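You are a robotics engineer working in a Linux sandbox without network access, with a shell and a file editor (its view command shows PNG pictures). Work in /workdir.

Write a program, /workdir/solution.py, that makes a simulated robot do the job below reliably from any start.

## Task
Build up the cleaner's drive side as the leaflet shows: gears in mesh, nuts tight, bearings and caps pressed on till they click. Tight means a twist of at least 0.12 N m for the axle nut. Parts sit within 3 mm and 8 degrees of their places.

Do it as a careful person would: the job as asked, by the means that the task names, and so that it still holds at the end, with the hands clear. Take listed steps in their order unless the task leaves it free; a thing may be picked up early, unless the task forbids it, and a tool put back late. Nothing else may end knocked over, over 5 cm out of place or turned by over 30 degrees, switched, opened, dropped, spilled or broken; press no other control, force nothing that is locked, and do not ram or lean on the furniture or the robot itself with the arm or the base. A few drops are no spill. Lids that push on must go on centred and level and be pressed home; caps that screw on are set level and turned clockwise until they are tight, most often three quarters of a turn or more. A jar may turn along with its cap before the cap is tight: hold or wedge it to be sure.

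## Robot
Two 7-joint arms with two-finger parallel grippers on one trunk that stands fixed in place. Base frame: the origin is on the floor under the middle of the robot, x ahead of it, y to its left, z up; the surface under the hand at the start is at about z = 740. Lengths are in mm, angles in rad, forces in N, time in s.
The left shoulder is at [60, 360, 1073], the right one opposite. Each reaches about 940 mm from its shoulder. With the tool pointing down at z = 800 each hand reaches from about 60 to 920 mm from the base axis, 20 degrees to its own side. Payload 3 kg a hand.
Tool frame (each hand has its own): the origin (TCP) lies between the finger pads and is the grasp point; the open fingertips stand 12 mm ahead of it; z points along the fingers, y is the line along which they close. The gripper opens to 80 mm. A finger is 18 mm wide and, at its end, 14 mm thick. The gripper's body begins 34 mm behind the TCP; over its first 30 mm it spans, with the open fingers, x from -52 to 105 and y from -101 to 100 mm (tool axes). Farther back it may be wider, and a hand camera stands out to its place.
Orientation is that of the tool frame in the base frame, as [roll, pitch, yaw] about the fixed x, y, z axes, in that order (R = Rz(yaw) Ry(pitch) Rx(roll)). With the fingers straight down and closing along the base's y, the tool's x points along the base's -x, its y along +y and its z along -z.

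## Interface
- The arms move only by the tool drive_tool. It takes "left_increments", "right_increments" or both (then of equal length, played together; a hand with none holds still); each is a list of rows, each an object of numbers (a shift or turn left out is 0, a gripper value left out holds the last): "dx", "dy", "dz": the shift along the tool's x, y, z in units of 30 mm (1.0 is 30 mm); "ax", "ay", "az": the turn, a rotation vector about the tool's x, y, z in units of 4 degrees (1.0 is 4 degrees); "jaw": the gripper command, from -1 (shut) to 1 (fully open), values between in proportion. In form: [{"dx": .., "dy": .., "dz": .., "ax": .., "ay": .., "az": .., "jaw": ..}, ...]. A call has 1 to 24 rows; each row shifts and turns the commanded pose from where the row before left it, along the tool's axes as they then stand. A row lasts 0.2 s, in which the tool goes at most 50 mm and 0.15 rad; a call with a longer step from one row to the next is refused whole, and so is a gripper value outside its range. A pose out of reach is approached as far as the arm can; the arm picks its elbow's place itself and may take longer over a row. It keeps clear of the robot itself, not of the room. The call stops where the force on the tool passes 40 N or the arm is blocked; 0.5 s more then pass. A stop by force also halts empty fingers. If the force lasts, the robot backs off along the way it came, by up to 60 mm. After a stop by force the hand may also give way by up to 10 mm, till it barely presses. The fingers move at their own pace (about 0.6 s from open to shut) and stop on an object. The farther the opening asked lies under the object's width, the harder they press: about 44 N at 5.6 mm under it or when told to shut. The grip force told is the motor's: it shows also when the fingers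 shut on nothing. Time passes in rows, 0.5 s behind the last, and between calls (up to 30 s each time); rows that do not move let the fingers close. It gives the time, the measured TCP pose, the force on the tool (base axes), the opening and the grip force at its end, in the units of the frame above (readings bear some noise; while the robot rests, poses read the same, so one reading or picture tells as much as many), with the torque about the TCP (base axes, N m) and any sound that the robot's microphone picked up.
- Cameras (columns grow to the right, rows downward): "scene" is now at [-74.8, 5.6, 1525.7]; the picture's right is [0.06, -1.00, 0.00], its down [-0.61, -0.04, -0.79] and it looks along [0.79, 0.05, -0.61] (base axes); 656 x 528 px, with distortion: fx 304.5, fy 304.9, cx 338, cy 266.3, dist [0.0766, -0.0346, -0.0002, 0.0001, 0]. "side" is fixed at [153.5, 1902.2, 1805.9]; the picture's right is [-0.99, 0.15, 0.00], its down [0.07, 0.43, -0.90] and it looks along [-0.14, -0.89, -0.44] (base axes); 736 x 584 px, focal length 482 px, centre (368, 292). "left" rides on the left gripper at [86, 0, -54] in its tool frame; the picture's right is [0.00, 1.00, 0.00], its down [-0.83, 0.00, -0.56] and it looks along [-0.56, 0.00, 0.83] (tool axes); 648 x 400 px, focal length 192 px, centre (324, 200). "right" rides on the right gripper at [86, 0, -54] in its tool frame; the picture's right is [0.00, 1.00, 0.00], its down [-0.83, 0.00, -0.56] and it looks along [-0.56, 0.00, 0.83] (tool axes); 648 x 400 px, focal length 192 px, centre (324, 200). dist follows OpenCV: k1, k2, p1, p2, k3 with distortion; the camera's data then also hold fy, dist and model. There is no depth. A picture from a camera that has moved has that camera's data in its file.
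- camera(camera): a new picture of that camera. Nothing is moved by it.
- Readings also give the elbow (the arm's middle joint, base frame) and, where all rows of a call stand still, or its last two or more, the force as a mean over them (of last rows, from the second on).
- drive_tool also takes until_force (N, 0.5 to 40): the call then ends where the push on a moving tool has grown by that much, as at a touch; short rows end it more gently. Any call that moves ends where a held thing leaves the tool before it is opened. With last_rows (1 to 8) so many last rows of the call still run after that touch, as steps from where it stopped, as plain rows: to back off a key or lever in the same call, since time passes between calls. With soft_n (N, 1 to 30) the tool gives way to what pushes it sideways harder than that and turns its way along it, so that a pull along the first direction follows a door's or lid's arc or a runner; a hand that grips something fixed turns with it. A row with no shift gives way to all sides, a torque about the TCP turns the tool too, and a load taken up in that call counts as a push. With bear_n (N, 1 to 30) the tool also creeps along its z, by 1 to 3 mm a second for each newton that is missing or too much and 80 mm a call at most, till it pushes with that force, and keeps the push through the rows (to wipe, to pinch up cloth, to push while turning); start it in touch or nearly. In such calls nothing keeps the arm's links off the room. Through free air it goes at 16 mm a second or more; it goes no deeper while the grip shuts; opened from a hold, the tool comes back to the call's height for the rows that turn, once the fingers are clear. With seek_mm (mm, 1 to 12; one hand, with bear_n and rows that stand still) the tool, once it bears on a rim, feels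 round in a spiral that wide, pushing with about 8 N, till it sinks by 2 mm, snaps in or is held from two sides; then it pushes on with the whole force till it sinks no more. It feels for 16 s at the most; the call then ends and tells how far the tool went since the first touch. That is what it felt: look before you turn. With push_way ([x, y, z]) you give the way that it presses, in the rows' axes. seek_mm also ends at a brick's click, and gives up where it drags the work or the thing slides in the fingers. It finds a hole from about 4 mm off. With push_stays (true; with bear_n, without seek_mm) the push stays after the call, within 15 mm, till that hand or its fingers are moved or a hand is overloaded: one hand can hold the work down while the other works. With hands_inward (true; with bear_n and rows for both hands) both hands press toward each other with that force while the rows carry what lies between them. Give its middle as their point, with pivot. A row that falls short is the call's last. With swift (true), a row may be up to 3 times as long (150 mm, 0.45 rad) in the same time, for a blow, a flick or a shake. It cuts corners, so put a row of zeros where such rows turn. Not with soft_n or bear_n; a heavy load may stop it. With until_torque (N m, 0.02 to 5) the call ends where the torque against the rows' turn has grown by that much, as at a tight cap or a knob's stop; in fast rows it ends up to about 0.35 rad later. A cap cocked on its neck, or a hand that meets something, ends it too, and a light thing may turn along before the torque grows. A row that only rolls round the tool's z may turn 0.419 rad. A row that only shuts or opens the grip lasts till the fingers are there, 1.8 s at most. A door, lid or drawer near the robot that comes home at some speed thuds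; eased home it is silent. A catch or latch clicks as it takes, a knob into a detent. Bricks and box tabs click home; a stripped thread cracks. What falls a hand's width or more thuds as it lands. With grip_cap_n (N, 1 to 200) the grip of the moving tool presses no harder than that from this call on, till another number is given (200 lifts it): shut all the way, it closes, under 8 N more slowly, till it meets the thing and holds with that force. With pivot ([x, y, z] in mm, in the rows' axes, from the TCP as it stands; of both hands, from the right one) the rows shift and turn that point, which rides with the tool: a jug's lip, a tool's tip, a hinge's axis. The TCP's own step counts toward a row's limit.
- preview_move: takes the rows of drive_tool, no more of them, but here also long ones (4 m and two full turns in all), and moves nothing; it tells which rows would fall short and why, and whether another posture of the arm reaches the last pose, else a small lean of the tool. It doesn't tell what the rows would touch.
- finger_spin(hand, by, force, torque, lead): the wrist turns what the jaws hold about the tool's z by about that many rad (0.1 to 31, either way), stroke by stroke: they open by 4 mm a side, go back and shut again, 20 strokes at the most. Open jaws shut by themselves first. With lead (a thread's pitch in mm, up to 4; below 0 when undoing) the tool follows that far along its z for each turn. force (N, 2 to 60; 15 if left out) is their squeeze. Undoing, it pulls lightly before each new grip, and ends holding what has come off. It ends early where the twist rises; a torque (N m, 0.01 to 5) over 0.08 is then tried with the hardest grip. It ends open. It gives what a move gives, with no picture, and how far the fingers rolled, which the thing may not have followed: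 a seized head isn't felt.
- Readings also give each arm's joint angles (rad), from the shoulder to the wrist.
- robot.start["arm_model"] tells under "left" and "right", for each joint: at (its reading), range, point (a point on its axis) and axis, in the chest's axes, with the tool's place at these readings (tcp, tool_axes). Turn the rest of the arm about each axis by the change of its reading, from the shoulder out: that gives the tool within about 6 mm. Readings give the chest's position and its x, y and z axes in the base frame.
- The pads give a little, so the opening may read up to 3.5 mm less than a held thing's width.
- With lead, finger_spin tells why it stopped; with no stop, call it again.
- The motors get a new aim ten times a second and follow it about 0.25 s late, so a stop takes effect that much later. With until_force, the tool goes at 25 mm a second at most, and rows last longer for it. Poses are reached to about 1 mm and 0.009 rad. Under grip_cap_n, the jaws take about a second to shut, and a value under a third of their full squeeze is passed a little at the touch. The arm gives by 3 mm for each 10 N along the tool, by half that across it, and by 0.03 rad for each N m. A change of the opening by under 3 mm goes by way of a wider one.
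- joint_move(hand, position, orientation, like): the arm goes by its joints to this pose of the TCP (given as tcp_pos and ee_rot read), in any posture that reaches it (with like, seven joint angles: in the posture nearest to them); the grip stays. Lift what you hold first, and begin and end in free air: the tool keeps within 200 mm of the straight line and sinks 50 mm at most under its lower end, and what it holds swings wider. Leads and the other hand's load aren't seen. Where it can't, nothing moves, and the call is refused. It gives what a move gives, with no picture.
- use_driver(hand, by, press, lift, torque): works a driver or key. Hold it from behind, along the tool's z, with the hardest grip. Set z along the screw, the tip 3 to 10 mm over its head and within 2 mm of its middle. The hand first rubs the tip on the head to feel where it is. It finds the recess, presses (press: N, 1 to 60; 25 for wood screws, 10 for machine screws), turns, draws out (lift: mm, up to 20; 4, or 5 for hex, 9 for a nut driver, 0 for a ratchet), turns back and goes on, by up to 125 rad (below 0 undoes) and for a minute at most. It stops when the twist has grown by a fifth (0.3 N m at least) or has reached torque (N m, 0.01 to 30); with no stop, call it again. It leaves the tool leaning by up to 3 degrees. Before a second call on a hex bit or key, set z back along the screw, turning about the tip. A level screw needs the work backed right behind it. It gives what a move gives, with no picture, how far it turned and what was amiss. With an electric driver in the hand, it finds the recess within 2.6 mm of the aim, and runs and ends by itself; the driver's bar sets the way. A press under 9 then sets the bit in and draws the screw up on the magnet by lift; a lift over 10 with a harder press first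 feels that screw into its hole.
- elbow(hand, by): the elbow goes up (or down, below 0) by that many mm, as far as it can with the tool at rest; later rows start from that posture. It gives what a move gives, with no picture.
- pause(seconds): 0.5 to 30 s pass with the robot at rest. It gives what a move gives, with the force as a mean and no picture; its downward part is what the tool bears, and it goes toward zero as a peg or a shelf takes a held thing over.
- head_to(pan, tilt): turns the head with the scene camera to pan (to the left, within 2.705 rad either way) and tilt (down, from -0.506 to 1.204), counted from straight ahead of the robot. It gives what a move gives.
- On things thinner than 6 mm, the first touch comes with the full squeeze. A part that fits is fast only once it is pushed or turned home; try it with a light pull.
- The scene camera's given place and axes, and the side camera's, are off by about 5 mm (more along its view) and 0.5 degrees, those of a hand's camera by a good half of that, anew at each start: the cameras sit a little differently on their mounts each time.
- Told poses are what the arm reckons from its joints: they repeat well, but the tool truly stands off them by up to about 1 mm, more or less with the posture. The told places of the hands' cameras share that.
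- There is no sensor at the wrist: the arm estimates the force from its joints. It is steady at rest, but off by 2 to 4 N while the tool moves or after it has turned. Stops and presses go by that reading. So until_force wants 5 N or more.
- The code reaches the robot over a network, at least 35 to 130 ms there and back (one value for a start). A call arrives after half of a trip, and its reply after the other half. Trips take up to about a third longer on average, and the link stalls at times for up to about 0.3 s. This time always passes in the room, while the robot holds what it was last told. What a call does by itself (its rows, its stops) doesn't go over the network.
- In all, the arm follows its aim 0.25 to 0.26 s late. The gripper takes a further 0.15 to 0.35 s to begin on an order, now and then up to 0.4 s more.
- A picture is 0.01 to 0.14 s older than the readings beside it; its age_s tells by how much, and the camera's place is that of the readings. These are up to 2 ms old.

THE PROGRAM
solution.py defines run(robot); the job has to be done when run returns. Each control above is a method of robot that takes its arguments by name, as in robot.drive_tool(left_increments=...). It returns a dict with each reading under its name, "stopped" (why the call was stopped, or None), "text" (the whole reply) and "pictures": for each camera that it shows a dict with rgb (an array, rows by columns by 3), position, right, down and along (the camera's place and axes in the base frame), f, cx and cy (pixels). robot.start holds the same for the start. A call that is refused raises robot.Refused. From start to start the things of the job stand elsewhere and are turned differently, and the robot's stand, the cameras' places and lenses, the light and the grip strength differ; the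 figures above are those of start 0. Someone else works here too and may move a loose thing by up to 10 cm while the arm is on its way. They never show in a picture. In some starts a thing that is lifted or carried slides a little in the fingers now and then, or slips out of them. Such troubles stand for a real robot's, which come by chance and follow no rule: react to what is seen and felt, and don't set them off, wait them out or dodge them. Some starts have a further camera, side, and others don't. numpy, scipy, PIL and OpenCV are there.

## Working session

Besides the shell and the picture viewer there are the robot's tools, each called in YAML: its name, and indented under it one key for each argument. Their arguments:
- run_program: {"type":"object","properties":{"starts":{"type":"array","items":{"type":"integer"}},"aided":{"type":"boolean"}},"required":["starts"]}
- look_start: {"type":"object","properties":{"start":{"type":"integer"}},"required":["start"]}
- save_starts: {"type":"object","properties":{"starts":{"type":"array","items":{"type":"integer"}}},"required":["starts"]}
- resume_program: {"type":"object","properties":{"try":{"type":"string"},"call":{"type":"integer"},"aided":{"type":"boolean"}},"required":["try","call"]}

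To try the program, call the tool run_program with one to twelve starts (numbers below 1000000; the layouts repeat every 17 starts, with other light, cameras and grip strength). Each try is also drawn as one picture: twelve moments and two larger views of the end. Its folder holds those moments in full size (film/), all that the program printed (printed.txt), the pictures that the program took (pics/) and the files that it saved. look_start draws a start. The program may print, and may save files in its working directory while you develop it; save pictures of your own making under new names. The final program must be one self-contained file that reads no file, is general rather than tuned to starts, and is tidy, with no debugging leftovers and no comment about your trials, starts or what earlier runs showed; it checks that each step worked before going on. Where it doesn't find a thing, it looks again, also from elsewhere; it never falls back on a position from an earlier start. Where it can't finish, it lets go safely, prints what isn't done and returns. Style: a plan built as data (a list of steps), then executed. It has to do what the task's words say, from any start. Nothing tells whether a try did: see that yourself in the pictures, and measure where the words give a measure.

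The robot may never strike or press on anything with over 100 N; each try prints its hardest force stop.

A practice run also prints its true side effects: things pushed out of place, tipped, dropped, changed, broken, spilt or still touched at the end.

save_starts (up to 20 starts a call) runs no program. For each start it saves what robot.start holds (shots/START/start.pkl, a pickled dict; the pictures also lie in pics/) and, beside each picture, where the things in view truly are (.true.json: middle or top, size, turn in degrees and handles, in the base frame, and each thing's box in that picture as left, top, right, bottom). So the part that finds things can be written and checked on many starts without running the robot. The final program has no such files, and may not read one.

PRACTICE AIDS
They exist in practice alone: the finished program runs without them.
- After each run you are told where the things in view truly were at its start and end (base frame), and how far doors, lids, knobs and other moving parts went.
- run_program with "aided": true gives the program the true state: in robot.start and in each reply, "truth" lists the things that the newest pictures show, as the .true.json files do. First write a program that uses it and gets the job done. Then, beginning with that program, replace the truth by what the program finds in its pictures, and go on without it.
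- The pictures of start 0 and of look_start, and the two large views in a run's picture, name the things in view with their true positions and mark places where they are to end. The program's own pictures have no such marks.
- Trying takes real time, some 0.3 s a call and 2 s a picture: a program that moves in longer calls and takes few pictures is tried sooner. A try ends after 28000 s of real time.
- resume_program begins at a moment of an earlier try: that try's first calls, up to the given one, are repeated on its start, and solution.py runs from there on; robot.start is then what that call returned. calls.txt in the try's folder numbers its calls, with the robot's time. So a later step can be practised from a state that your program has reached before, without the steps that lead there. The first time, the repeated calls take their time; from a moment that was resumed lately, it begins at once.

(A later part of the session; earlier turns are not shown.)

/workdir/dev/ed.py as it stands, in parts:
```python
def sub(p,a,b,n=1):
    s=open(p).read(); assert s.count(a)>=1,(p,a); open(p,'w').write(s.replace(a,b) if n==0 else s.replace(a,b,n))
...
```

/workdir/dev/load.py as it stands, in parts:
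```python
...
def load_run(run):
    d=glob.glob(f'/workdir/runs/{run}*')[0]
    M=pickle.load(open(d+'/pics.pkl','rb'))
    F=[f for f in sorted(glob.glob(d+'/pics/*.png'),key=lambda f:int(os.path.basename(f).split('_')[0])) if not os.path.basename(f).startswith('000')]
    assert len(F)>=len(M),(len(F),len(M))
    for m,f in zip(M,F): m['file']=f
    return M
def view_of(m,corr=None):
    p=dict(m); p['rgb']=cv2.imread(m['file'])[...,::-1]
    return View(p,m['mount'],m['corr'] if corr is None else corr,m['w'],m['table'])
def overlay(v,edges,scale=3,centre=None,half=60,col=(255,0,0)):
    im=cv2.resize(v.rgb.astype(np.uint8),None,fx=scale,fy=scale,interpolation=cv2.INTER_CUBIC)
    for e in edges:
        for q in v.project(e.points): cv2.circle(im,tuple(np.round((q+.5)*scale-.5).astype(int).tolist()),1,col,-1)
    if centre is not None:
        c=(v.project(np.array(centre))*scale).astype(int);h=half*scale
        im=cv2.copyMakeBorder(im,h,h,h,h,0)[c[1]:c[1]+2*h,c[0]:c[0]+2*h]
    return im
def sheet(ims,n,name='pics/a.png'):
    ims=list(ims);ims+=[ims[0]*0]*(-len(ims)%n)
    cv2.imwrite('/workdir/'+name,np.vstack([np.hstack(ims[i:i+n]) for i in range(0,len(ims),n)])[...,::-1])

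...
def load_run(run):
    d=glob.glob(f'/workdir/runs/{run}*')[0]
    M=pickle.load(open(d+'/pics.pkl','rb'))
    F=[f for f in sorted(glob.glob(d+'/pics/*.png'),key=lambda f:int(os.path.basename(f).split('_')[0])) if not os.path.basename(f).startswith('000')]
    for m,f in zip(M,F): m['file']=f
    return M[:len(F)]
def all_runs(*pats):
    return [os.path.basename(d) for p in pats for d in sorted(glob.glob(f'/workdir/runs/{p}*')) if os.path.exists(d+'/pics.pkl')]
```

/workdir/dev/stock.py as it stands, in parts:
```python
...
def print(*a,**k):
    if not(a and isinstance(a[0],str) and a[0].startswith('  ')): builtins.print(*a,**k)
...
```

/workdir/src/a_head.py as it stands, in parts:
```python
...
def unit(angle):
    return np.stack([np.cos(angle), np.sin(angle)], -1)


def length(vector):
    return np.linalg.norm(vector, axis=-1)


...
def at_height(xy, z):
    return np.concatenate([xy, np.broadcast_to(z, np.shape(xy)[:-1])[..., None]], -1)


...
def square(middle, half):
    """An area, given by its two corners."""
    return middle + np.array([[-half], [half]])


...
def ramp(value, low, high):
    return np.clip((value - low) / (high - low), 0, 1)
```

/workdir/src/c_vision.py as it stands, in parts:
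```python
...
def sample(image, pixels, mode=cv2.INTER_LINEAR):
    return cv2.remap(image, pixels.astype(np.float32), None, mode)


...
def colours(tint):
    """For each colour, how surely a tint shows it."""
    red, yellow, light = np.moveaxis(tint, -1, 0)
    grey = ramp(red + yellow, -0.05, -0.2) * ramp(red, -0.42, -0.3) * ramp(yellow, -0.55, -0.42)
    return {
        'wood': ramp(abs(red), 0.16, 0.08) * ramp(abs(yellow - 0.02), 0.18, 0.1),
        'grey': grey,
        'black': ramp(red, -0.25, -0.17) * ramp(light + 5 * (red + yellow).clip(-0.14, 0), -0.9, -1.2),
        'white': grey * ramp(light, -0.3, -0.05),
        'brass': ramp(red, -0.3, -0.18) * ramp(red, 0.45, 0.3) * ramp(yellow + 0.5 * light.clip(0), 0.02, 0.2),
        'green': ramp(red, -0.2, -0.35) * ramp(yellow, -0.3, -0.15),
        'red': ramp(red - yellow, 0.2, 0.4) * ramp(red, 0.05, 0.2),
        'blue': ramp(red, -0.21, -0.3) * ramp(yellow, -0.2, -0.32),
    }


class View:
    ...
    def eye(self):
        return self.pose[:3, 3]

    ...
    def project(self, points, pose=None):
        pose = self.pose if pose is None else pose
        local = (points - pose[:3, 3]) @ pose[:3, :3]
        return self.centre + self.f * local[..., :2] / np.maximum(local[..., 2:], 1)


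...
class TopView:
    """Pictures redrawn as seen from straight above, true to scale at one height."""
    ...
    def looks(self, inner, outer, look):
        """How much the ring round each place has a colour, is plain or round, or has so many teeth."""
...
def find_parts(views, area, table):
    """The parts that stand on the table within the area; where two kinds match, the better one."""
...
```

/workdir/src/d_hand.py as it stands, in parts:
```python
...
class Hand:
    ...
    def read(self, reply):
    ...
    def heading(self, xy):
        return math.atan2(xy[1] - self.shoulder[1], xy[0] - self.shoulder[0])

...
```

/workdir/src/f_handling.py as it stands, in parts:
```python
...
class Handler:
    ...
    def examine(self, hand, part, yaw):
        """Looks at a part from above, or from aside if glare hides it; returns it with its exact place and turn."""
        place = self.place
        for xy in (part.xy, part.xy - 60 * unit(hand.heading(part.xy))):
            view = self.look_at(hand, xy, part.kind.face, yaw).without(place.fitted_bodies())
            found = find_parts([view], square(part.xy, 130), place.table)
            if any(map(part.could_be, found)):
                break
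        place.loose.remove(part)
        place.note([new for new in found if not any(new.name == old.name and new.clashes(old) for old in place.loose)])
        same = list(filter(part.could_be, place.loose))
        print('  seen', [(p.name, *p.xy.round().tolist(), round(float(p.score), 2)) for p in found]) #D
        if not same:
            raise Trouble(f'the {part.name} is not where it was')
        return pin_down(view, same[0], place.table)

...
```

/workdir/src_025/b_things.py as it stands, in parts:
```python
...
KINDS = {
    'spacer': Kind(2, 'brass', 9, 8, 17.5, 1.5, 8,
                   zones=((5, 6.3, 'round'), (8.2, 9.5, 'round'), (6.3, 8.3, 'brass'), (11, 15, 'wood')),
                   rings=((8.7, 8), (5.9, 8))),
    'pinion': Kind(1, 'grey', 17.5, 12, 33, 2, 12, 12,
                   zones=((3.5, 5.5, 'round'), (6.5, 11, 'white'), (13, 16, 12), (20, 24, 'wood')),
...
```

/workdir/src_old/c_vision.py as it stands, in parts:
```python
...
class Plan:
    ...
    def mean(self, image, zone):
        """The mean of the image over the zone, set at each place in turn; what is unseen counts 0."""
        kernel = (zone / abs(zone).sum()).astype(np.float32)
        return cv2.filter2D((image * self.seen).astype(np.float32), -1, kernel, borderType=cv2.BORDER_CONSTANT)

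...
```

```bash
cd /workdir && cat src/e_place.py; cat dev/raw.py dev/stock.py dev/ed.py dev/load.py dev/sum.sh
```

```text
# ------------------------------------------------------------------ what is known of the table

ROOM = 12                   # a gap that is wide enough not to mind
STEEP = 0.45                # the pitch from which the wrist hangs low enough to meet things
BACK_LEAN = 0.2             # what stands behind the parts leans back at least this much


class Workplace:
    """The frame, the parts that lie loose and those that are fitted, and the room between them."""

    def __init__(self):
        self.table = TABLE_GUESS
        self.frame = None
        self.loose, self.fitted = [], []
        self.back = None        # (y, x) of the line behind which the table isn't free
        self.extent = None      # outline round all things as they first stood: surely on the table

    def on_frame(self, place):
        return apply(self.frame, np.array([*place, 0]))[:2]

    def in_frame(self, xy, frame=None):
        frame = self.frame if frame is None else frame
        return (xy - frame[:2, 3]) @ frame[:2, :2]

    def seat(self, step):
        return self.frame @ standing(step.place, step.seat, step.turn)

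    def stand(self, part):
        return standing(part.xy, self.table, part.yaw)

    def parts(self, ignore=None):
        """The loose parts and the fitted ones, as (placement, kind)."""
        return ([(self.stand(part), part.kind) for part in self.loose if part is not ignore]
                + [(self.seat(step), KINDS[step.name]) for step in self.fitted])

    def fitted_bodies(self):
        return [apply(self.seat(step), KINDS[step.name].hull) for step in self.fitted]

    def coloured_bodies(self):
        """All that is known to be there, lowest first, as (points, colours)."""
        shades = ['grey', 'black']
        bodies = [(apply(self.frame, np.vstack([at_height(FRAME_OUTLINE, z) for z in (0, RIB_TOP - 2)])), ['blue'])]
        bodies += [(apply(self.frame, rims(*stud)), ['blue', *shades]) for stud in STUDS]
        bodies += [(apply(placement, rims(*solid)), shades if kind.colour in shades else [kind.colour])
                   for placement, kind in self.parts() for solid in kind.solids]
        return sorted(bodies, key=lambda body: body[0][:, 2].max())

    def mark_extent(self, top):
        """What lies between the things, or between them and the table's near edge, is table."""
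        points = np.vstack([frame_corners(self.frame), *(apply(self.stand(p), p.kind.hull)[:, :2] for p in self.loose)])
        ys, xs = top.xy[0, :, 1], top.xy[1:-1, 0, 0]
        hues = top.tint[:, (ys > points[:, 1].min()) & (ys < points[:, 1].max()), :2]
        edge = xs[(length(np.median(hues[2:] - hues[:-2], 1)) > 0.035) & (xs < points[:, 0].min())]
        if len(edge):
            points = np.vstack([points, points * (0, 1) + (edge.max() + ROOM, 0)])
        self.extent = points[ConvexHull(points).vertices]

    def mark_back(self, top):
        """Behind where the table's wood can be seen, something else stands."""
        ys, xs = top.xy[0, :, 1], ((top.share('wood', np.ones((3, 15))) > 0.7) * top.xy[..., 0]).max(0) + top.scale
        for x, y, _, radius in self.cylinders():
            xs = np.where(abs(ys - y) < radius + 30, np.maximum(xs, x + radius + ROOM), xs)
        self.back = ys, xs

    def beside_frame(self, part):
        return outside_frame(self.in_frame(part.xy)) > part.kind.core - 4

    def lacking(self, name):
        return sum(thing.name == name for thing in self.loose + self.fitted) < KINDS[name].count

    def list_anew(self, parts):
        """Takes the clearest of the parts that were seen for the loose ones."""
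        self.loose = []
        for part in sorted(filter(self.beside_frame, parts), key=lambda part: -part.score):
            if self.lacking(part.name) and not any(map(part.clashes, self.loose)):
                self.loose.append(part)

    def note(self, parts):
        """Takes parts that were just seen in place of those that were thought to be there."""
        parts = list(filter(self.beside_frame, parts))
        self.loose = parts + [old for old in self.loose if not any(old.clashes(part) for part in parts)]

    def cylinders(self, ignore=None):
        """Everything that stands up, as rows of (x, y, top, radius)."""
        rows = [(*self.on_frame(place), self.table + top, radius) for place, radius, _, top in STUDS]
        return np.vstack([rows, *(np.column_stack([apply(placement, kind.cylinders[:, :3]), kind.cylinders[:, 3]])
                                  for placement, kind in self.parts(ignore))])

    def surroundings(self, points, cylinders):
        """For each point and obstacle: how far it is beside it, and how far over it."""
        middle = points[:, :2].mean(0)
        near = cylinders[length(cylinders[:, :2] - middle) - cylinders[:, 3]
                         < length(points[:, :2] - middle).max() + ROOM]
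        uv = self.in_frame(points[:, :2])
        plate = self.table + np.where(abs(uv[:, 1]) > RIB_INSIDE, RIB_TOP, PLATE_TOP)
        beside = np.column_stack([cdist(points[:, :2], near[:, :2]) - near[:, 3], outside_frame(uv)])
        return beside, np.column_stack([points[:, 2:] - near[:, 2], points[:, 2] - plate])

    def floors(self, xy, radius):
        """The lowest and the highest level on which something that wide can rest there."""
        cylinders = self.cylinders()
        tops = cylinders[length(cylinders[:, :2] - xy) < cylinders[:, 3] + radius, 2]
        return self.table, max(self.table + RIB_TOP * (outside_frame(self.in_frame(xy)) < radius), *tops, 0)

    def could_rest(self, point, kind):
        """Whether a part could lie with its middle at this point."""
        return (point[2] < self.floors(point[:2], kind.radius + 5)[1] + kind.radius + 8
                and outside_by(self.extent, point[:2]) < 80 and point[0] < np.interp(point[1], *self.back))

    def stands_free(self, part):
        beside, _ = self.surroundings(apply(self.stand(part), part.kind.hull), self.cylinders())
        return beside.min() > 8

    def too_low(self, points, cylinders):
        """How much higher the points would have to be to pass well over everything."""
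        beside, over = self.surroundings(points, cylinders)
        return ROOM - over[beside < ROOM].min(initial=points[:, 2].min() - self.table)

    def crowding(self, hand, pose, opening, cylinders):
        """A cost for how near a hand at this pose and its wrist come to things; infinite where the hand touches."""
        points = apply(tool_placement(pose), hand_points(opening))
        heights = points[:, 2] - self.table
        behind = np.interp(points[:, 1], *self.back) + BACK_LEAN * heights - points[:, 0]
        gaps = np.append(np.maximum(*self.surroundings(points, cylinders)).min(0), behind.min())
        if min(gaps.min(), heights.min()) < 0.8:
            return math.inf
        wrist = self.too_low(hand.wrist_points(pose), cylinders) if abs(pose[4]) > STEEP else 0
        return np.sum((ROOM - gaps).clip(0) ** 2) + 25 * max(0, wrist)

    def clear_height(self, hand, pose, opening=None):
        """The lowest z at which a hand with its load passes over everything, as it is and with that opening."""
        if self.frame is None:
            return 0
        bodies = [apply(tool_placement(pose), np.vstack([hand.points(), hand.points(opening)]))]
        bodies += [hand.wrist_points(pose)] if abs(pose[4]) > STEEP else []
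        return pose[2] + self.too_low(np.vstack(bodies), self.cylinders())

    def free_spots(self, part, keep_clear=(), mind_parts=True):
        """Places for the part on the table, and the room round it at each.

        Each function in keep_clear tells how far spots are from a further area that is to stay free.
        """
        spots = grid(*(np.arange(low, high, 10) for low, high in FIELD.T)).reshape(-1, 2)
        spots = spots[outside_by(self.extent, spots) < -part.kind.radius]
        gaps = [outside_frame(self.in_frame(spots)), np.interp(spots[:, 1], *self.back) - spots[:, 0],
                *(distance(spots) for distance in keep_clear)]
        if mind_parts:
            cylinders = self.cylinders(part)
            gaps.append((cdist(spots, cylinders[:, :2]) - cylinders[:, 3]).min(1))
        room = np.min(gaps, 0) - part.kind.radius
        return spots[room > ROOM + 4], room[room > ROOM + 4]

    def off_track(self, track, xy):
        """How far the points stay from the frame on its way through these placements."""
        return np.min([outside_frame(self.in_frame(xy, frame)) for frame in track], 0)

    def in_the_way(self, track):
        xy, radii = np.array([p.xy for p in self.loose]), np.array([p.kind.radius for p in self.loose])
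        too_near = self.off_track(track, xy) < np.minimum(radii + ROOM, outside_frame(self.in_frame(xy)) - 2)
        return list(itertools.compress(self.loose, too_near))

    def track(self, shift, turn, steps=8):
        """The frame's placements while it is shifted and turned evenly."""
        return [standing(self.frame[:2, 3] + share * shift, self.table, yaw_of(self.frame) + share * turn)
                for share in np.linspace(0, 1, steps + 1)[1:]]


# raw.py: views from the pics/ of any run (also of final builds)
exec(open('/workdir/dev/load.py').read())
import json
def raw_files(run):
    d=glob.glob(f'/workdir/runs/{run}*')[0]
    return [f for f in sorted(glob.glob(d+'/pics/*.png'),key=lambda f:int(os.path.basename(f).split('_')[0])) if not os.path.basename(f).startswith('000')]
MOUNT={s:mount_of(0,s) for s in('left','right')}
def raw_view(f,corr=np.zeros(6),w=80,table=740):
    p=json.load(open(f[:-4]+'.json')); p['rgb']=cv2.imread(f)[...,::-1]
    return View(p,MOUNT['left' if 'left' in os.path.basename(f) else 'right'],corr,w,table)
# stock.py: first-survey detection over all recorded starts
exec(open('/workdir/dev/raw.py').read())
import builtins, collections
from multiprocessing import Pool
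def print(*a,**k):
    if not(a and isinstance(a[0],str) and a[0].startswith('  ')): builtins.print(*a,**k)
runs={}
for d in sorted(glob.glob('/workdir/runs/02[0-9]_start*')+glob.glob('/workdir/runs/019_start*')+glob.glob('/workdir/runs/03[0-9]_start*')):
    n=os.path.basename(d); s=int(n.split('start')[1])
    if len(raw_files(n))>=20 and s not in runs: runs[s]=n
def one(s):
    cv2.setNumThreads(1)
    V=[raw_view(f) for f in raw_files(runs[s])[:8]]
    class R: start=pickle.load(open(f'/workdir/shots/{s%17}/start.pkl','rb'))
    b=Builder(R); views={b.hands[0]:V[:4],b.hands[1]:V[4:]}
    t=time.time(); b.seek_frame(views); b.take_stock(views)
    return s,[(p.name,p.xy,float(p.score)) for p in b.place.loose],time.time()-t
if __name__=='__main__':
    with Pool(4) as P: res=P.map(one,list(runs))
    pickle.dump(res,open('/tmp/stock.pkl','wb'))
    sc=collections.defaultdict(list)
    for s,L,t in res:
        c=collections.Counter(n for n,_,_ in L); bad={n:c[n]-k.count for n,k in KINDS.items() if c[n]!=k.count}
        if bad: print(s,bad,[(n,xy.tolist(),round(x,2)) for n,xy,x in L if n in bad])
        for n,k in KINDS.items(): sc[n]+=sorted([x for m,_,x in L if m==n])[-k.count:]
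    print(len(res),'starts; time',round(max(r[2] for r in res),1))
    for n in sc: print(n,np.sort(sc[n])[:6].round(2),np.median(sc[n]).round(2))
def sub(p,a,b,n=1):
    s=open(p).read(); assert s.count(a)>=1,(p,a); open(p,'w').write(s.replace(a,b) if n==0 else s.replace(a,b,n))
A,B,C,D,E_,F,R,G=('/workdir/src/'+n for n in('a_head.py','b_things.py','c_vision.py','d_hand.py','e_place.py','f_handling.py','f_retrieve.py','g_build.py'))
import glob,pickle,time,sys,os
_src=''.join(open(f).read() for f in sorted(glob.glob('/workdir/src/*.py')))
exec(compile(_src,'solution','exec'))
np.set_printoptions(suppress=True,linewidth=200,precision=2)
NAMES={'white pinion':'pinion','large idler gear':'large gear','small idler gear':'small gear','axle spacer':'spacer','drive wheel':'wheel','bumper roller':'roller','gear cover':'cover','sealed bearing':'bearing','axle nut':'nut','push cap':'cap','cleaner side frame':'frame'}
def mount_of(start,side):
    st=pickle.load(open(f'/workdir/shots/{start%17}/start.pkl','rb'))
    T=rigid(st[side+'_tcp_pos'],Rotation.from_euler('xyz',st[side+'_ee_rot']).as_matrix())
    return np.linalg.inv(T)@camera_pose(st['pictures'][side])
def surveys():
    for f in sorted(glob.glob('/workdir/runs/01[01]*/survey.pkl')):
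        s=int(f.split('start')[1].split('/')[0]);P,T=pickle.load(open(f,'rb'))
        yield s,P,T

def load_run(run):
    d=glob.glob(f'/workdir/runs/{run}*')[0]
    M=pickle.load(open(d+'/pics.pkl','rb'))
    F=[f for f in sorted(glob.glob(d+'/pics/*.png'),key=lambda f:int(os.path.basename(f).split('_')[0])) if not os.path.basename(f).startswith('000')]
    assert len(F)>=len(M),(len(F),len(M))
    for m,f in zip(M,F): m['file']=f
    return M
def view_of(m,corr=None):
    p=dict(m); p['rgb']=cv2.imread(m['file'])[...,::-1]
    return View(p,m['mount'],m['corr'] if corr is None else corr,m['w'],m['table'])
def overlay(v,edges,scale=3,centre=None,half=60,col=(255,0,0)):
    im=cv2.resize(v.rgb.astype(np.uint8),None,fx=scale,fy=scale,interpolation=cv2.INTER_CUBIC)
    for e in edges:
        for q in v.project(e.points): cv2.circle(im,tuple(np.round((q+.5)*scale-.5).astype(int).tolist()),1,col,-1)
    if centre is not None:
        c=(v.project(np.array(centre))*scale).astype(int);h=half*scale
        im=cv2.copyMakeBorder(im,h,h,h,h,0)[c[1]:c[1]+2*h,c[0]:c[0]+2*h]
    return im
def sheet(ims,n,name='pics/a.png'):
    ims=list(ims);ims+=[ims[0]*0]*(-len(ims)%n)
    cv2.imwrite('/workdir/'+name,np.vstack([np.hstack(ims[i:i+n]) for i in range(0,len(ims),n)])[...,::-1])

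def state_of(run,i):
    d=glob.glob(f'/workdir/runs/{run}*')[0]; s=int(d.split('start')[1].split('_')[0])
    S=pickle.load(open(d+'/states.pkl','rb'))[i]
    class R: start=pickle.load(open(f'/workdir/shots/{s%17}/start.pkl','rb'))
    b=Builder(R); P=b.place; b.oriented=True
    P.table,P.frame,P.back,P.extent=S['table'],S['frame'],S['back'],S['extent']
    P.loose=[Part(*p) for p in S['loose']]; P.fitted=[PLAN[i] for i in S['fitted']]
    for h,d in zip(b.hands,S['hands']):
        d=dict(d); d.pop('_load',None); h.__dict__.update(d)
    return b

def draw_place(P,name=None,extra=[],s=0.75):
    im=np.full((int(640*s),int(1400*s),3),255,np.uint8)
    def px(xy): xy=np.atleast_2d(xy); return np.column_stack([(700-xy[:,1])*s,(1080-xy[:,0])*s]).round().astype(np.int32)
    cv2.polylines(im,[px(frame_corners(P.frame))],True,(0,0,255),2)
    if P.extent is not None: cv2.polylines(im,[px(P.extent)],True,(0,160,0),1)
    if P.back is not None: cv2.polylines(im,[px(np.column_stack(P.back[::-1]))],False,(160,0,160),1)
    for x,y,t,r in P.cylinders(): cv2.circle(im,tuple(px([x,y])[0].tolist()),int(r*s),(0,0,0),1)
    for p in P.loose: cv2.putText(im,p.name[:3],tuple((px(p.xy)[0]+(8,0)).tolist()),0,0.4,(200,0,0))
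    for sg in (1,-1):
        cv2.circle(im,tuple(px([60,360*sg])[0].tolist()),int((math.sqrt(700**2-114**2)+88)*s),(150,150,150),1)
    for e in extra: cv2.circle(im,tuple(px(e)[0].tolist()),2,(255,0,0),-1)
    if name: cv2.imwrite('/workdir/'+name,im[...,::-1])
    return im

def load_run(run):
    d=glob.glob(f'/workdir/runs/{run}*')[0]
    M=pickle.load(open(d+'/pics.pkl','rb'))
    F=[f for f in sorted(glob.glob(d+'/pics/*.png'),key=lambda f:int(os.path.basename(f).split('_')[0])) if not os.path.basename(f).startswith('000')]
    for m,f in zip(M,F): m['file']=f
    return M[:len(F)]
def all_runs(*pats):
    return [os.path.basename(d) for p in pats for d in sorted(glob.glob(f'/workdir/runs/{p}*')) if os.path.exists(d+'/pics.pkl')]
#!/bin/bash
# sum.sh RUN : troubles per start
for d in /workdir/runs/$1_start*; do echo "--- ${d##*/} $(tail -1 $d/log.txt | cut -c1-60) seeks $(grep -c seek_mm $d/log.txt) sags $(awk '/^  sag/&&$2>2.3{printf "%s ",$2}' $d/log.txt) OOR $(grep -c 'out of reach' $d/log.txt) stops $(grep -c 'passed its limit' $d/log.txt)"
grep -E "trying again|^==|left the fingers" $d/log.txt | grep -B1 -E "trying again|left the fingers" | grep -v '^--' | sed -E 's/: trying again//; s/^== //; s/ t ([0-9]+)\..*/ @\1:/; s/ at \(/(/; s/ do / /' | cut -c1-70 | awk '{printf "%s ", $0} END {if(NR)print ""}' | cut -c1-${2:-700}; done
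```

```bash
cd /workdir && cat src/d_hand.py | head -150; grep -nE "^==|trying again|seen|pick |stock" runs/032_start508*/log.txt | cut -c1-260 | head -60
```

```text
# ------------------------------------------------------------------ the hands

TABLE_GUESS = 740
TIP, TIP_AT_TOUCH = 12, 12.5    # from the TCP to the fingertips
CRUISE = 100                # height of the empty hand's TCP over the table, clear of all parts
UPPER_ARM, FOREARM, WRIST_BACK, WRIST_ASIDE = 326.6, 392.8, 207, 88
LEAST_BEND = -0.27          # of the wrist; below 0 the fingers point higher than the forearm
EASY_STRETCH, FULL_STRETCH = 700, 716
WOUND, UNWIND_HEIGHT = 0.55, 170
ROW_UNITS = np.repeat([30, math.radians(4)], 3)
TRIM = 0.6                  # the share of a miss that the next move makes up for


class Trouble(Exception):
    """Something did not go as planned, and is to be tried again."""


class Missing(Trouble):
    """A part has got away, or is not as it should be; it was last known to be near xy."""

    def __init__(self, text, name, xy):
        super().__init__(f'the {name} {text}')
        self.name, self.xy = name, xy


class FrameLost(Trouble):
    """The frame is not where it was thought to be."""


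class Refusal(Trouble):
    """The robot would not make a move."""


def box_points(x, y, z):
    """Points on the sides and the leading face of a box, given by its spans in the tool's axes."""
    points = grid(*(np.linspace(a, b, math.ceil(abs(b - a) / step) + 1) for (a, b), step in zip((x, y, z), (6, 6, 12))))
    return np.vstack([face.reshape(-1, 3) for face in
                      (points[[0, -1]], points[:, [0, -1]], points[1:-1, 1:-1, :1])])


# A finger's cross-sections, as (z, half width, thickness).
FINGER = (12, 9, 14), (4, 9, 14), (-4, 9.5, 16), (-12, 10, 19), (-20, 11, 23), (-28, 12, 27)
HAND_BODY = np.vstack([box_points((-23, 23), (-101, 101), (-34, -58)), box_points((-52, -22), (-19, 19), (-46, -70)),
                       box_points((75, 105), (-22, 22), (-48, -72)), box_points((-48, 48), (-48, 48), (-95, -107))])

# The end of the right forearm, in the axes of a tool whose x points to the wrist; it juts out toward the other arm.
WRIST_SHELL = np.array([(WRIST_ASIDE + x, y, z - WRIST_BACK) for y in np.linspace(-55, 130, 16)
                        for x, z in 48 * unit(np.linspace(0, 2 * math.pi, 24))])


@functools.lru_cache
def hand_points(opening):
    fingers = [box_points((-half, half), (side * opening / 2, side * (opening / 2 + thick)), (z, z))
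               for z, half, thick in FINGER for side in (-1, 1)]
    return np.vstack([HAND_BODY, *fingers])


def tip_depth(pitch):
    """How far the fingers' lowest corner lies under the TCP."""
    return TIP * math.cos(pitch) + 9 * abs(math.sin(pitch))


def tool_placement(pose):
    return rigid(pose[:3], tool_axes(pose))


def poses_between(start, goal, step, turn=0.13):
    change = goal - start
    count = max(1, math.ceil(length(change[:3]) / step), math.ceil(length(change[3:]) / turn))
    return [start + change * (i + 1) / count for i in range(count)]


def poses_along(corners, step, turn=0.135):
    return [pose for a, b in zip(corners, corners[1:]) for pose in poses_between(a, b, step, turn)]


def with_z(pose, z):
    return np.array([*pose[:2], z, *pose[3:]])


@dataclass
class Load:
    part: Part
    placement: np.ndarray   # of the part's foot, in the tool's axes
    width: float
    pitch: float            # of the hand, when the part is level


class Hand:
    def __init__(self, robot, side):
        self.robot, self.side = robot, side
        self.sign = 1 if side == 'left' else -1
        arm = robot.start['arm_model'][side]
        self.shoulder = np.add(arm['point'][0], robot.start['chest position'])
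        self.yaw_range = np.sort(self.sign * np.array(arm['range'][6])) + (0.2, -0.2)
        self.rest = np.array([480, self.sign * 430, 1020, 0, 0.0])
        self.table, self.load = TABLE_GUESS, None
        self.correction = np.zeros(6)       # of the camera's told place
        self.middle = np.zeros(3)           # the point between the fingers, in the tool's told axes
        self.clicked = False
        self.read(robot.start)
        self.settle()
        self.told_mount = np.linalg.inv(self.tool) @ camera_pose(robot.start['pictures'][side])

    def read(self, reply):
        self.reply = reply
        axes = Rotation.from_euler('xyz', reply[self.side + '_ee_rot']).as_matrix()
        self.tool = rigid(reply[self.side + '_tcp_pos'], axes)
        self.width = reply[self.side + '_width']
        self.joints = reply[self.side + '_joint angles']
        self.clicked |= bool(re.search('heard:.*(snap|click)', reply['text']))
        if self.load and self.width < self.load.width - 4:
            name, self.load = self.load.part.name, None
            raise Missing('slipped from the fingers', name, self.position[:2])
        return reply

    @property
    def position(self):
        return self.tool[:3, 3]

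    def settle(self):
        """Takes the pose that is measured as the one that is commanded."""
        x, y, z = self.tool[:3, :3].T
        yaw = self.heading(self.position) + self.sign * self.joints[6]
        yaw += wrap(math.atan2(-y[0], y[1]) - yaw)
        self.pose, self.aim = np.array([*self.position, yaw, math.atan2(-x[2], -z[2])]), self.tool

    def heading(self, xy):
        return math.atan2(xy[1] - self.shoulder[1], xy[0] - self.shoulder[0])

    def wrist(self, pose):
        """How far the wrist is from the shoulder, across the tool and along it."""
        along = tool_axes(pose)[:, 2]
        span = pose[:3] - WRIST_BACK * along - self.shoulder
        return length(np.cross(span, along)) - WRIST_ASIDE, span @ along

    def stretch(self, pose):
        return math.hypot(*self.wrist(pose))

    def bend(self, pose):
        """The angle from the forearm down to the fingers, if these leaned straight away from the shoulder."""
        across, along = self.wrist(np.array([*pose[:3], self.heading(pose), abs(pose[4])]))
        stretch = math.hypot(across, along)
        cosine = (stretch ** 2 + FOREARM ** 2 - UPPER_ARM ** 2) / (2 * stretch * FOREARM)
        return math.atan2(across, along) - math.acos(min(cosine, 1))

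    def reaches(self, pose, stretch=EASY_STRETCH):
        turn = pose[3] - self.heading(pose)
        leans_outward = abs(pose[4]) < 0.1 or math.cos(turn) * np.sign(pose[4]) > 0.75
        return (leans_outward and self.yaw_range[0] <= turn <= self.yaw_range[1] and self.stretch(pose) <= stretch
1:== 0 withdraw t 0.0
4:== 1 get_bearings t 5.2
26:  stock [('large gear', 640.0, -201.0, 0.94), ('pinion', 547.0, -62.0, 0.92), ('cap', 638.0, -359.0, 0.92), ('cap', 544.0, -403.0, 0.9), ('cap', 681.0, 318.0, 0.89), ('roller', 696.0, -345.0, 0.89), ('roller', 788.0, 259.0, 0.86), ('cap', 857.0, 239.0, 0.86
81:  stock [('large gear', 637.0, -206.0, 0.95), ('cap', 635.0, -361.0, 0.92), ('cap', 679.0, 319.0, 0.92), ('pinion', 546.0, -65.0, 0.92), ('cap', 543.0, -404.0, 0.91), ('roller', 783.0, 263.0, 0.9), ('roller', 692.0, -347.0, 0.9), ('small gear', 558.0, -172.
82:== 2 bring_frame t 183.0
88:  seen [('pinion', 547.0, -65.0, 0.9), ('cover', 642.0, -67.0, 0.81), ('small gear', 559.0, -170.0, 0.73)]
89:  pick cover right [643.56 -67.28] 166.7 cost 0.09155766926508324
114:== 3 fetch_far_parts t 239.4
119:  seen []
120:the spacer is not where it was: trying again
123:== 4 fetch_far_parts t 247.7
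126:  seen [('wheel', 874.0, -370.0, 0.78)]
128:  pick wheel right [ 873.7  -370.21] 7.5 cost 55.979542796414826
144:  seen [('cap', 859.0, 241.0, 0.9), ('wheel', 944.0, 254.0, 0.8)]
146:  pick wheel left [943.81 253.55] -18.0 cost 294.41350129387234
159:  seen [('cap', 857.0, 240.0, 0.96), ('roller', 783.0, 262.0, 0.86), ('nut', 740.0, 188.0, 0.7), ('wheel', 821.0, 341.0, 0.33)]
160:  pick cap left [857.08 240.65] 0.0 cost 42.325062115421034
172:== 5 do spacer at (90.9, 0) t 312.2
177:  seen [('cap', 650.0, 116.0, 0.43)]
178:the spacer is not where it was: trying again
181:== 6 do spacer at (90.9, 0) t 319.9
201:  stock [('cap', 679.0, 318.0, 0.94), ('pinion', 546.0, -65.0, 0.93), ('cap', 635.0, -360.0, 0.92), ('cap', 543.0, -403.0, 0.92), ('roller', 692.0, -347.0, 0.9), ('cap', 650.0, 109.0, 0.9), ('roller', 783.0, 262.0, 0.89), ('large gear', 637.0, -206.0, 0.88
206:  seen []
207:the spacer is not where it was: trying again
210:== 7 do spacer at (90.9, 0) t 371.8
215:  seen [('cap', 650.0, 111.0, 0.9), ('roller', 783.0, 262.0, 0.75), ('spacer', 680.0, 176.0, 0.73), ('nut', 740.0, 188.0, 0.63)]
216:  pick spacer left [679.97 176.  ] -0.0 cost 7.847056338050606e-13
232:  seen [('cap', 652.0, 111.0, 0.85), ('spacer', 611.0, 160.0, 0.66)]
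233:  pick spacer right [611.24 159.73] -0.0 cost 3.2454039455842576e-12
257:== 8 do spacer at (-90.9, 0) t 433.8
279:  stock [('large gear', 637.0, -206.0, 0.95), ('pinion', 546.0, -65.0, 0.94), ('cap', 650.0, 112.0, 0.93), ('small gear', 558.0, -171.0, 0.92), ('cover', 590.0, 42.0, 0.92), ('cap', 635.0, -363.0, 0.88), ('roller', 692.0, -347.0, 0.87), ('roller', 783.0, 2
284:  seen []
285:the spacer is not where it was: trying again
288:== 9 do spacer at (-90.9, 0) t 494.4
311:  stock [('large gear', 637.0, -205.0, 0.98), ('small gear', 558.0, -171.0, 0.98), ('cap', 634.0, -359.0, 0.93), ('cap', 678.0, 317.0, 0.92), ('pinion', 545.0, -64.0, 0.92), ('roller', 783.0, 263.0, 0.91), ('cap', 542.0, -402.0, 0.9), ('roller', 692.0, -34
316:  seen []
317:the spacer is not where it was: trying again
320:== 10 do spacer at (-90.9, 0) t 570.3
347:  stock [('cap', 649.0, 111.0, 0.92), ('cover', 588.0, 42.0, 0.92), ('cap', 543.0, -404.0, 0.92), ('cap', 635.0, -362.0, 0.91), ('pinion', 546.0, -65.0, 0.91), ('cap', 679.0, 319.0, 0.91), ('large gear', 637.0, -206.0, 0.91), ('roller', 783.0, 263.0, 0.89)
352:  seen []
353:the spacer is not where it was: trying again
378:  stock [('cap', 679.0, 318.0, 0.95), ('cap', 635.0, -361.0, 0.92), ('pinion', 546.0, -65.0, 0.92), ('cap', 650.0, 110.0, 0.9), ('large gear', 637.0, -206.0, 0.9), ('cap', 543.0, -404.0, 0.89), ('roller', 783.0, 262.0, 0.89), ('roller', 692.0, -347.0, 0.88
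379:== 11 do spacer at (-90.9, 0) t 689.6
384:  seen []
385:the spacer is not where it was: trying again
414:  stock [('large gear', 637.0, -206.0, 0.95), ('cap', 650.0, 112.0, 0.93), ('small gear', 558.0, -171.0, 0.93), ('pinion', 547.0, -65.0, 0.93), ('cover', 590.0, 42.0, 0.92), ('roller', 692.0, -347.0, 0.88), ('cap', 635.0, -363.0, 0.88), ('roller', 783.0, 2
415:== 12 do spacer at (-90.9, 0) t 760.9
420:  seen []
421:the spacer is not where it was: trying again
446:  stock [('small gear', 558.0, -172.0, 0.98), ('large gear', 637.0, -206.0, 0.98), ('cap', 634.0, -360.0, 0.93), ('cap', 678.0, 317.0, 0.93), ('cap', 542.0, -402.0, 0.91), ('roller', 783.0, 262.0, 0.91), ('pinion', 546.0, -65.0, 0.9), ('roller', 692.0, -34
447:== 13 do spacer at (-90.9, 0) t 827.9
452:  seen []
453:the spacer is not where it was: trying again
482:  stock [('cap', 543.0, -404.0, 0.92), ('cap', 635.0, -361.0, 0.91), ('cap', 649.0, 110.0, 0.91), ('cap', 679.0, 319.0, 0.91), ('large gear', 637.0, -206.0, 0.91), ('cover', 588.0, 42.0, 0.91), ('pinion', 546.0, -65.0, 0.9), ('roller', 783.0, 263.0, 0.9), 
483:== 14 do spacer at (-90.9, 0) t 913.7
488:  seen []
489:the spacer is not where it was: trying again
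514:  stock [('large gear', 637.0, -206.0, 0.98), ('small gear', 558.0, -172.0, 0.96), ('cap', 679.0, 318.0, 0.95), ('pinion', 546.0, -65.0, 0.93), ('cap', 635.0, -361.0, 0.92), ('cap', 543.0, -403.0, 0.9), ('roller', 783.0, 262.0, 0.9), ('roller', 692.0, -347
515:== 15 do spacer at (-90.9, 0) t 979.4
520:  seen []
```

```bash
cd /workdir && grep -E "stock" runs/032_start508*/log.txt | grep -oE "\('spacer'[^)]*\)" | head -20; cat > /tmp/g1.py <<'E'
exec(open('/workdir/dev/load.py').read())
M=load_run('032_start508')
for i,m in enumerate(M[:45]):
    print(i,os.path.basename(m['file']),np.round(m['position']),m.get('w'))
E
python3 /tmp/g1.py
```

```text
('spacer', 906.0, -119.0, 0.82)
('spacer', 678.0, 181.0, 0.73)
('spacer', 903.0, -121.0, 0.81)
('spacer', 680.0, 177.0, 0.74)
('spacer', 903.0, -121.0, 0.78)
('spacer', 680.0, 177.0, 0.62)
('spacer', 903.0, -121.0, 0.61)
('spacer', 903.0, -121.0, 0.69)
('spacer', 903.0, -121.0, 0.82)
('spacer', 903.0, -121.0, 0.79)
('spacer', 903.0, -121.0, 0.65)
('spacer', 902.0, -121.0, 0.7)
('spacer', 903.0, -121.0, 0.79)
('spacer', 903.0, -121.0, 0.8)
('spacer', 903.0, -121.0, 0.6)
('spacer', 900.0, -119.0, 0.69)
0 007_left.png [ 616.  404. 1016.] 80.0
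1 009_left.png [ 846.  403. 1015.] 80.0
2 012_left.png [ 824.  103. 1015.] 80.0
3 014_left.png [ 612.   96. 1016.] 80.0
4 021_right.png [ 618. -405. 1013.] 80.0
5 023_right.png [ 848. -403. 1013.] 80.0
6 026_right.png [ 824. -101. 1012.] 80.0
7 028_right.png [ 612.  -96. 1012.] 80.0
8 055_left.png [828.  40. 924.] 80.0
9 057_left.png [769.  -6. 954.] 80.0
10 060_left.png [695.  66. 955.] 80.0
11 062_left.png [719. -44. 924.] 80.0
12 068_left.png [818. -91. 926.] 80.0
13 077_right.png [ 828. -205.  921.] 80.0
14 080_right.png [ 812. -125.  953.] 80.0
15 082_right.png [ 740. -192.  952.] 80.0
16 084_right.png [782. -86. 923.] 80.0
17 091_right.png [825. -69. 912.] 80.0
18 096_right.png [674. -73. 891.] 80.0
19 107_right.png [797. -90. 943.] 16.6
20 117_right.png [737. -90. 953.] 80.0
21 119_right.png [ 922. -114.  907.] 80.0
22 121_right.png [ 876. -126.  890.] 80.0
23 125_right.png [ 906. -364.  916.] 80.0
24 140_left.png [957. 251. 939.] 80.0
25 151_left.png [886. 232. 896.] 44.8
26 163_left.png [709. 166. 893.] 22.7
27 166_left.png [652. 183. 892.] 22.7
28 170_left.png [ 636.  359. 1015.] 80.0
29 172_left.png [ 867.  361. 1014.] 80.0
30 174_left.png [ 844.   59. 1015.] 80.0
31 176_left.png [ 630.   53. 1015.] 80.0
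32 182_right.png [ 638. -360. 1013.] 80.0
33 184_right.png [ 868. -359. 1013.] 80.0
34 186_right.png [ 844.  -59. 1014.] 80.0
35 189_right.png [ 631.  -52. 1012.] 80.0
36 191_right.png [ 921. -115.  907.] 80.0
37 193_right.png [ 876. -127.  891.] 80.0
38 200_left.png [649. 177. 893.] 80.0
39 214_right.png [584. 175. 891.] 80.0
40 220_right.png [ 714. -155.  919.] 17.3
41 223_right.png [ 665. -128.  888.] 17.3
42 228_right.png [ 665. -127.  888.] 60.2
43 233_left.png [ 645.  471. 1015.] 80.0
44 236_left.png [ 876.  468. 1015.] 80.0
```

```bash
cd /workdir && cat > /tmp/g2.py <<'E'
exec(open('/workdir/dev/load.py').read())
M=load_run('032_start508')
ims=[]
for i,xy in ((21,(903,-121)),(22,(903,-121)),(26,(680,176)),(27,(680,176)),(36,(903,-121)),(37,(903,-121)),(38,(680,176)),(6,(903,-121))):
    v=view_of(M[i]); t=M[i]['table']
    ring=at_height(np.array(xy)+np.multiply.outer((6.8,7.3,7.8),unit(np.linspace(0,6.28,24))),t+8)
    px=v.project(ring)
    print(i,sample(v.tint,px).reshape(-1,3).mean(0),sample(v.rgb,px).reshape(-1,3).mean(0), px.reshape(-1,2).mean(0))
    top=TopView([v],square(np.array(xy,float),40),t+8)
    print('   ',[round(float(top.looks(*z)[38:43,38:43].max()),2) for z in KINDS['spacer'].zones])
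    ims.append(overlay(v,[],4,(*xy,t+8),30))
sheet(ims,4)
E
python3 /tmp/g2.py
```

```text
21 [-0.11 -0.14  0.29] [237.14 225.31 212.59] [323.18 143.75]
    [0.94, 0.84, 0.2, 1.0]
22 [-0.03  0.15  0.1 ] [86.54 77.66 42.94] [330.4   -5.48]
    [0.32, 0.36, 0.46, 0.52]
26 [-0.18 -0.11  0.16] [254.8  254.37 231.57] [322.1  116.22]
    [0.9, 0.7, 0.27, 1.0]
27 [-0.04 -0.05  0.05] [78.02 77.94 77.11] [315.66 -12.92]
    [0.27, 0.29, 0.16, 0.46]
36 [-0.11 -0.14  0.33] [229.41 216.61 202.66] [321.63 142.99]
    [0.93, 0.81, 0.28, 1.0]
37 [-0.03  0.15  0.1 ] [100.92  91.01  51.71] [330.51  -5.09]
    [0.33, 0.37, 0.48, 0.53]
38 [-0.19  0.13  0.18] [254.93 253.57 182.21] [319.12 116.89]
    [0.94, 0.86, 0.73, 1.0]
6 [ 0.12  0.43 -0.61] [153.99 119.17  65.65] [357.24 111.14]
    [0.77, 0.79, 1.0, 1.0]Traceback (most recent call last):
  File "/tmp/g2.py", line 12, in <module>
    sheet(ims,4)
    ~~~~~^^^^^^^
  File "<string>", line 35, in sheet
    return _nx.concatenate(arrs, 1, dtype=dtype, casting=casting)
           ~~~~~~~~~~~~~~~^^^^^^^^^^^^^^^^^^^^^^^^^^^^^^^^^^^^^^^
ValueError: all the input array dimensions except for the concatenation axis must match exactly, but along dimension 0, the array at index 0 has size 240 and the array at index 1 has size 0
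```

View /workdir/pics/a.png

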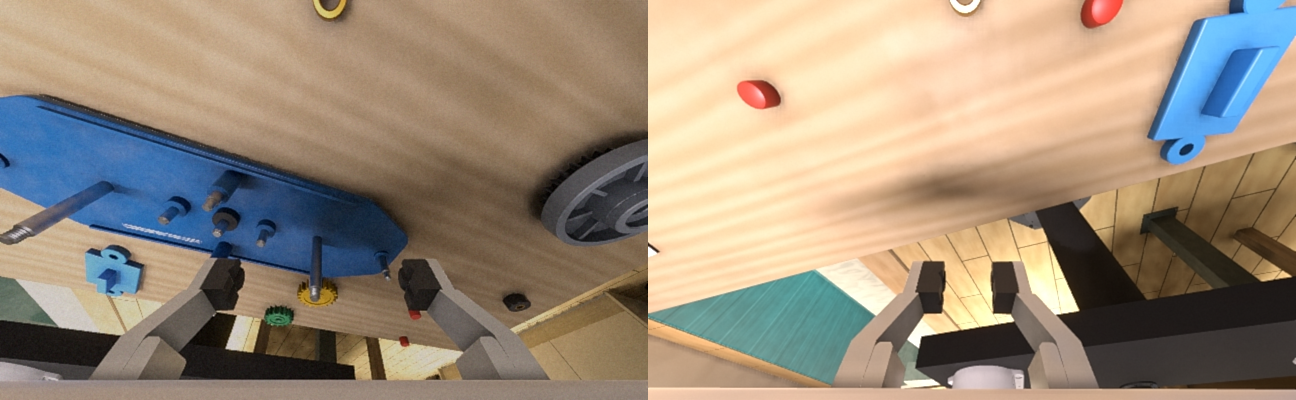

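```bash
cd /workdir && cat > /tmp/e1.py <<'E'
exec(open('/workdir/dev/ed.py').read())
sub(B,"(6.3, 8.3, 'brass'), (11, 15, 'wood')),","(6.3, 8.3, 'shiny'), (11, 15, 'wood')),")
sub(C,"""    return {
        'wood':""","""    brass = ramp(red, -0.3, -0.18) * ramp(red, 0.45, 0.3) * ramp(yellow + 0.5 * light.clip(0), 0.02, 0.2)
    return {
        'wood':""")
sub(C,"""        'brass': ramp(red, -0.3, -0.18) * ramp(red, 0.45, 0.3) * ramp(yellow + 0.5 * light.clip(0), 0.02, 0.2),
""","""        'brass': brass,
        'shiny': np.maximum(brass, 0.8 * ramp(light, 0.05, 0.15) * ramp(red + yellow, -0.05, -0.15)),
""")
sub(F,"""        for xy in (part.xy, part.xy - 60 * unit(hand.heading(part.xy))):
""","""        aside = unit(yaw + math.pi / 2)
        for xy in (part.xy, part.xy - math.copysign(60, aside @ unit(hand.heading(part.xy))) * aside):
""")
E
python3 /tmp/e1.py
cat > /tmp/g3.py <<'E'
exec(open('/workdir/dev/load.py').read())
from multiprocessing import Pool
import dataclasses
def one(run):
    cv2.setNumThreads(1)
    out=[]
    try: M=load_run(run)
    except Exception as e: return out
    new=KINDS['spacer']
    for i,m in enumerate(M[:130]):
        if i>=8 and not(130<m['position'][2]-m['table']<290): continue
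        v=view_of(m); t=m['table']
        top=TopView([v],square(v.eye[:2],200 if m['position'][2]-t>230 else 130).round(),t+8)
        z=[top.looks(*zz).clip(0) for zz in new.zones]
        b=top.looks(6.3,8.3,'brass').clip(0)
        sn=(z[0]*z[1]*z[2]*z[3])**.5; so=(z[0]*z[1]*b*z[3])**.5
        for a,c in np.argwhere((sn==maximum_filter(sn,15))&(sn>0.4)&(sn>so+0.08)):
            parts=find_parts([v],square(top.xy[a,c],62),t)
            win=[(p.name,round(float(p.score),2)) for p in parts if length(p.xy-top.xy[a,c])<10]
            out.append((run,i,top.xy[a,c],float(so[a,c]),float(sn[a,c]),win,overlay(v,[],3,(*top.xy[a,c],t+8),20)))
    return out
if __name__=='__main__':
    runs=all_runs('019','020','024','025','032')
    print(len(runs))
    with Pool(2) as P: res=sum(P.map(one,runs,1),[])
    pickle.dump(res,open('/tmp/g3.pkl','wb'))
    for r in res: print(r[0],r[1],r[2],round(r[3],2),round(r[4],2),r[5])
E
time timeout 560 python3 /tmp/g3.py | tail -80
```

```text
34
020_start105 1 [820. 371.] 0.61 0.8 [('spacer', 0.8)]
025_start441 61 [631. -50.] 0.73 0.84 [('spacer', 0.84)]
032_start508 21 [ 903. -121.] 0.09 0.77 [('spacer', 0.77)]
032_start508 26 [680. 176.] 0.26 0.64 [('spacer', 0.64)]
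032_start508 36 [ 903. -121.] 0.18 0.75 [('spacer', 0.75)]
032_start508 38 [680. 176.] 0.73 0.84 [('spacer', 0.84)]
032_start508 51 [ 902. -121.] 0.2 0.74 [('spacer', 0.74)]
032_start508 61 [ 903. -121.] 0.2 0.74 [('spacer', 0.74)]
032_start508 71 [ 903. -121.] 0.21 0.76 [('spacer', 0.76)]
032_start508 81 [ 903. -121.] 0.19 0.73 [('spacer', 0.73)]
032_start508 91 [ 903. -121.] 0.18 0.73 [('spacer', 0.73)]
032_start508 101 [ 903. -120.] 0.21 0.72 [('spacer', 0.72)]
032_start508 111 [ 903. -121.] 0.23 0.77 [('spacer', 0.77)]
032_start508 121 [ 903. -121.] 0.19 0.75 [('spacer', 0.75)]
real	4m24.367s
user	5m23.150s
sys	0m5.445s
```

```bash
cd /workdir; bash dev/sum.sh 032 400 | grep -v 508 | cut -c1-500; grep -nE -B8 -A14 "spacer is not where" runs/032_start514*/log.txt | cut -c1-330 | head -60
```

```text
3 fetch_far_parts @239: the spacer is not where it was 5 spacer(90.9, 0) @312: the spacer is not where it was 6 spacer(90.9, 0) @319: the spacer is not where it was 8 spacer(-90.9, 0) @433: the spacer is not where it was 9 spacer(-90.9, 0) @494: the spacer is not where it was 10 spacer(-90.9, 0) @570: the spacer is not where it was 11 spacer(-90.9, 0) @689: the spacer is not where it was 12 spacer
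--- 032_start512 The drive side is built up. seeks 4 sags  OOR 0 stops 1
5 spacer(-90.9, 0) @351: the spacer left the fingers over its pin 16 roller(-163, 0) @1051: the roller is not where it was 19 cap(163, 0) @1135: the cap slipped from the fingers 
--- 032_start513 The drive side is built up. seeks 7 sags  OOR 0 stops 0
--- 032_start514 The drive side is built up. seeks 4 sags  OOR 0 stops 0
4 spacer(90.9, 0) @256: the spacer is not where it was 
--- 032_start515 The drive side is built up. seeks 4 sags  OOR 0 stops 0
6 pinion(5, 0) @387: the pinion slipped from the fingers 7 pinion(5, 0) @509: the pinion is not where it was 8 pinion(5, 0) @519: the pinion is not to be seen 9 pinion(5, 0) @647: the pinion is not where it was 10 pinion(5, 0) @697: the pinion is not to be seen 15 wheel(-90.9, 0) @1085: the wheel slipped from the fingers 
--- 032_start516 The drive side is built up. seeks 8 sags  OOR 0 stops 0
2 bring_frame @178: the pinion did not come between the fingers 
137-    r 255.2 [ 730.  -380.3   15.6] [190. -16.] q [-0.2  0.8  0.2  1.9 -0.2  0.2 -3.2] f [0.3, -0.5, 0.8] w 34.0  
138-    r 256.1 [ 730.3 -380.3   35. ] [190. -16.] q [-0.2  0.8  0.2  1.9 -0.2  0.2 -3.2] f [-1.1, -0.3, -0.3] w 34.0  
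139-== 4 do spacer at (90.9, 0) t 256.1
140-    r 259.8 [ 485.2 -131.6   97.5] [190.   0.] q [ 0.2  0.3  0.3  2.5 -0.2  0.4 -2.7] f [-0.4, -0.5, -0.3] w 34.0  
141-  pic 23 look_at<examine
142-    r 262.3 [ 431.2 -158.1   97.8] [190.   0.] q [ 0.2  0.1  0.3  2.7 -0.1  0.4 -2.7] f [0.7, -0.1, -0.1] w 34.0  
143-  pic 24 look_at<examine
144-  seen []
145:the spacer is not where it was: trying again
146-    r 263.8 [ 431.2 -158.1   97.8] [190.   0.] q [ 0.2  0.1  0.3  2.7 -0.1  0.4 -2.7] f [0.8, -0.2, -0.1] w 41.0  
147-    r 264.8 [ 431.3 -159.2  100. ] [190.   0.] q [ 0.2  0.1  0.3  2.7 -0.1  0.4 -2.7] f [0.8, 0.7, -1.0] w 41.0  
148-== 5 do spacer at (90.9, 0) t 264.8
149-    r 270.5 [ 473.3 -387.7  252.6] [29.2  0. ] q [-0.2 -0.3  0.2  2.6  0.1  0.8 -0.6] f [1.7, -0.8, -0.9] w 41.0  
150-    r 272.5 [ 480.9 -429.2  279.7] [0. 0.] q [-0.4 -0.3  0.2  2.5  0.1  0.9 -0.2] f [2.7, 0.1, 0.5] w 41.0  
151-    l 275.9 [779.3 386.9  97.8] [-0.  0.] q [ 0.3  0.9 -0.4  1.5  0.4  0.9 -0.2] f [0.6, 0.3, -1.9] w 79.9  
152-  pic 25 look_at<examine
153-  seen [('spacer', 725.0, 388.0, 0.94), ('bearing', 820.0, 329.0, 0.71)]
154-  pick spacer left [725.   387.58] -0.0 cost 1.3142820165512603e-11
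155-    l 278.9 [724.8 387.6  26.4] [-0.  0.] q [ 0.3  0.8 -0.4  1.7  0.4  0.7 -0.3] f [0.7, -0.7, -1.4] w 28.6  
156-    l 280.4 [724.5 387.5  13.4] [-0.  0.] q [ 0.3  0.9 -0.4  1.7  0.5  0.7 -0.3] f [-0.7, 0.1, 0.8] w 28.6 {'until_force': 10} 
157-    l 281.6 [724.8 387.1  13.8] [-0.  0.] q [ 0.3  0.9 -0.4  1.7  0.5  0.7 -0.3] f [-0.4, 1.1, 0.1] w 17.6  
158-  gripped [-0.2   0.56 13.8 ] 17.6
159-    l 282.5 [724.6 387.2  25.8] [-0.  0.] q [ 0.3  0.8 -0.4  1.7  0.4  0.7 -0.3] f [0.1, 0.8, -1.8] w 17.6  
```

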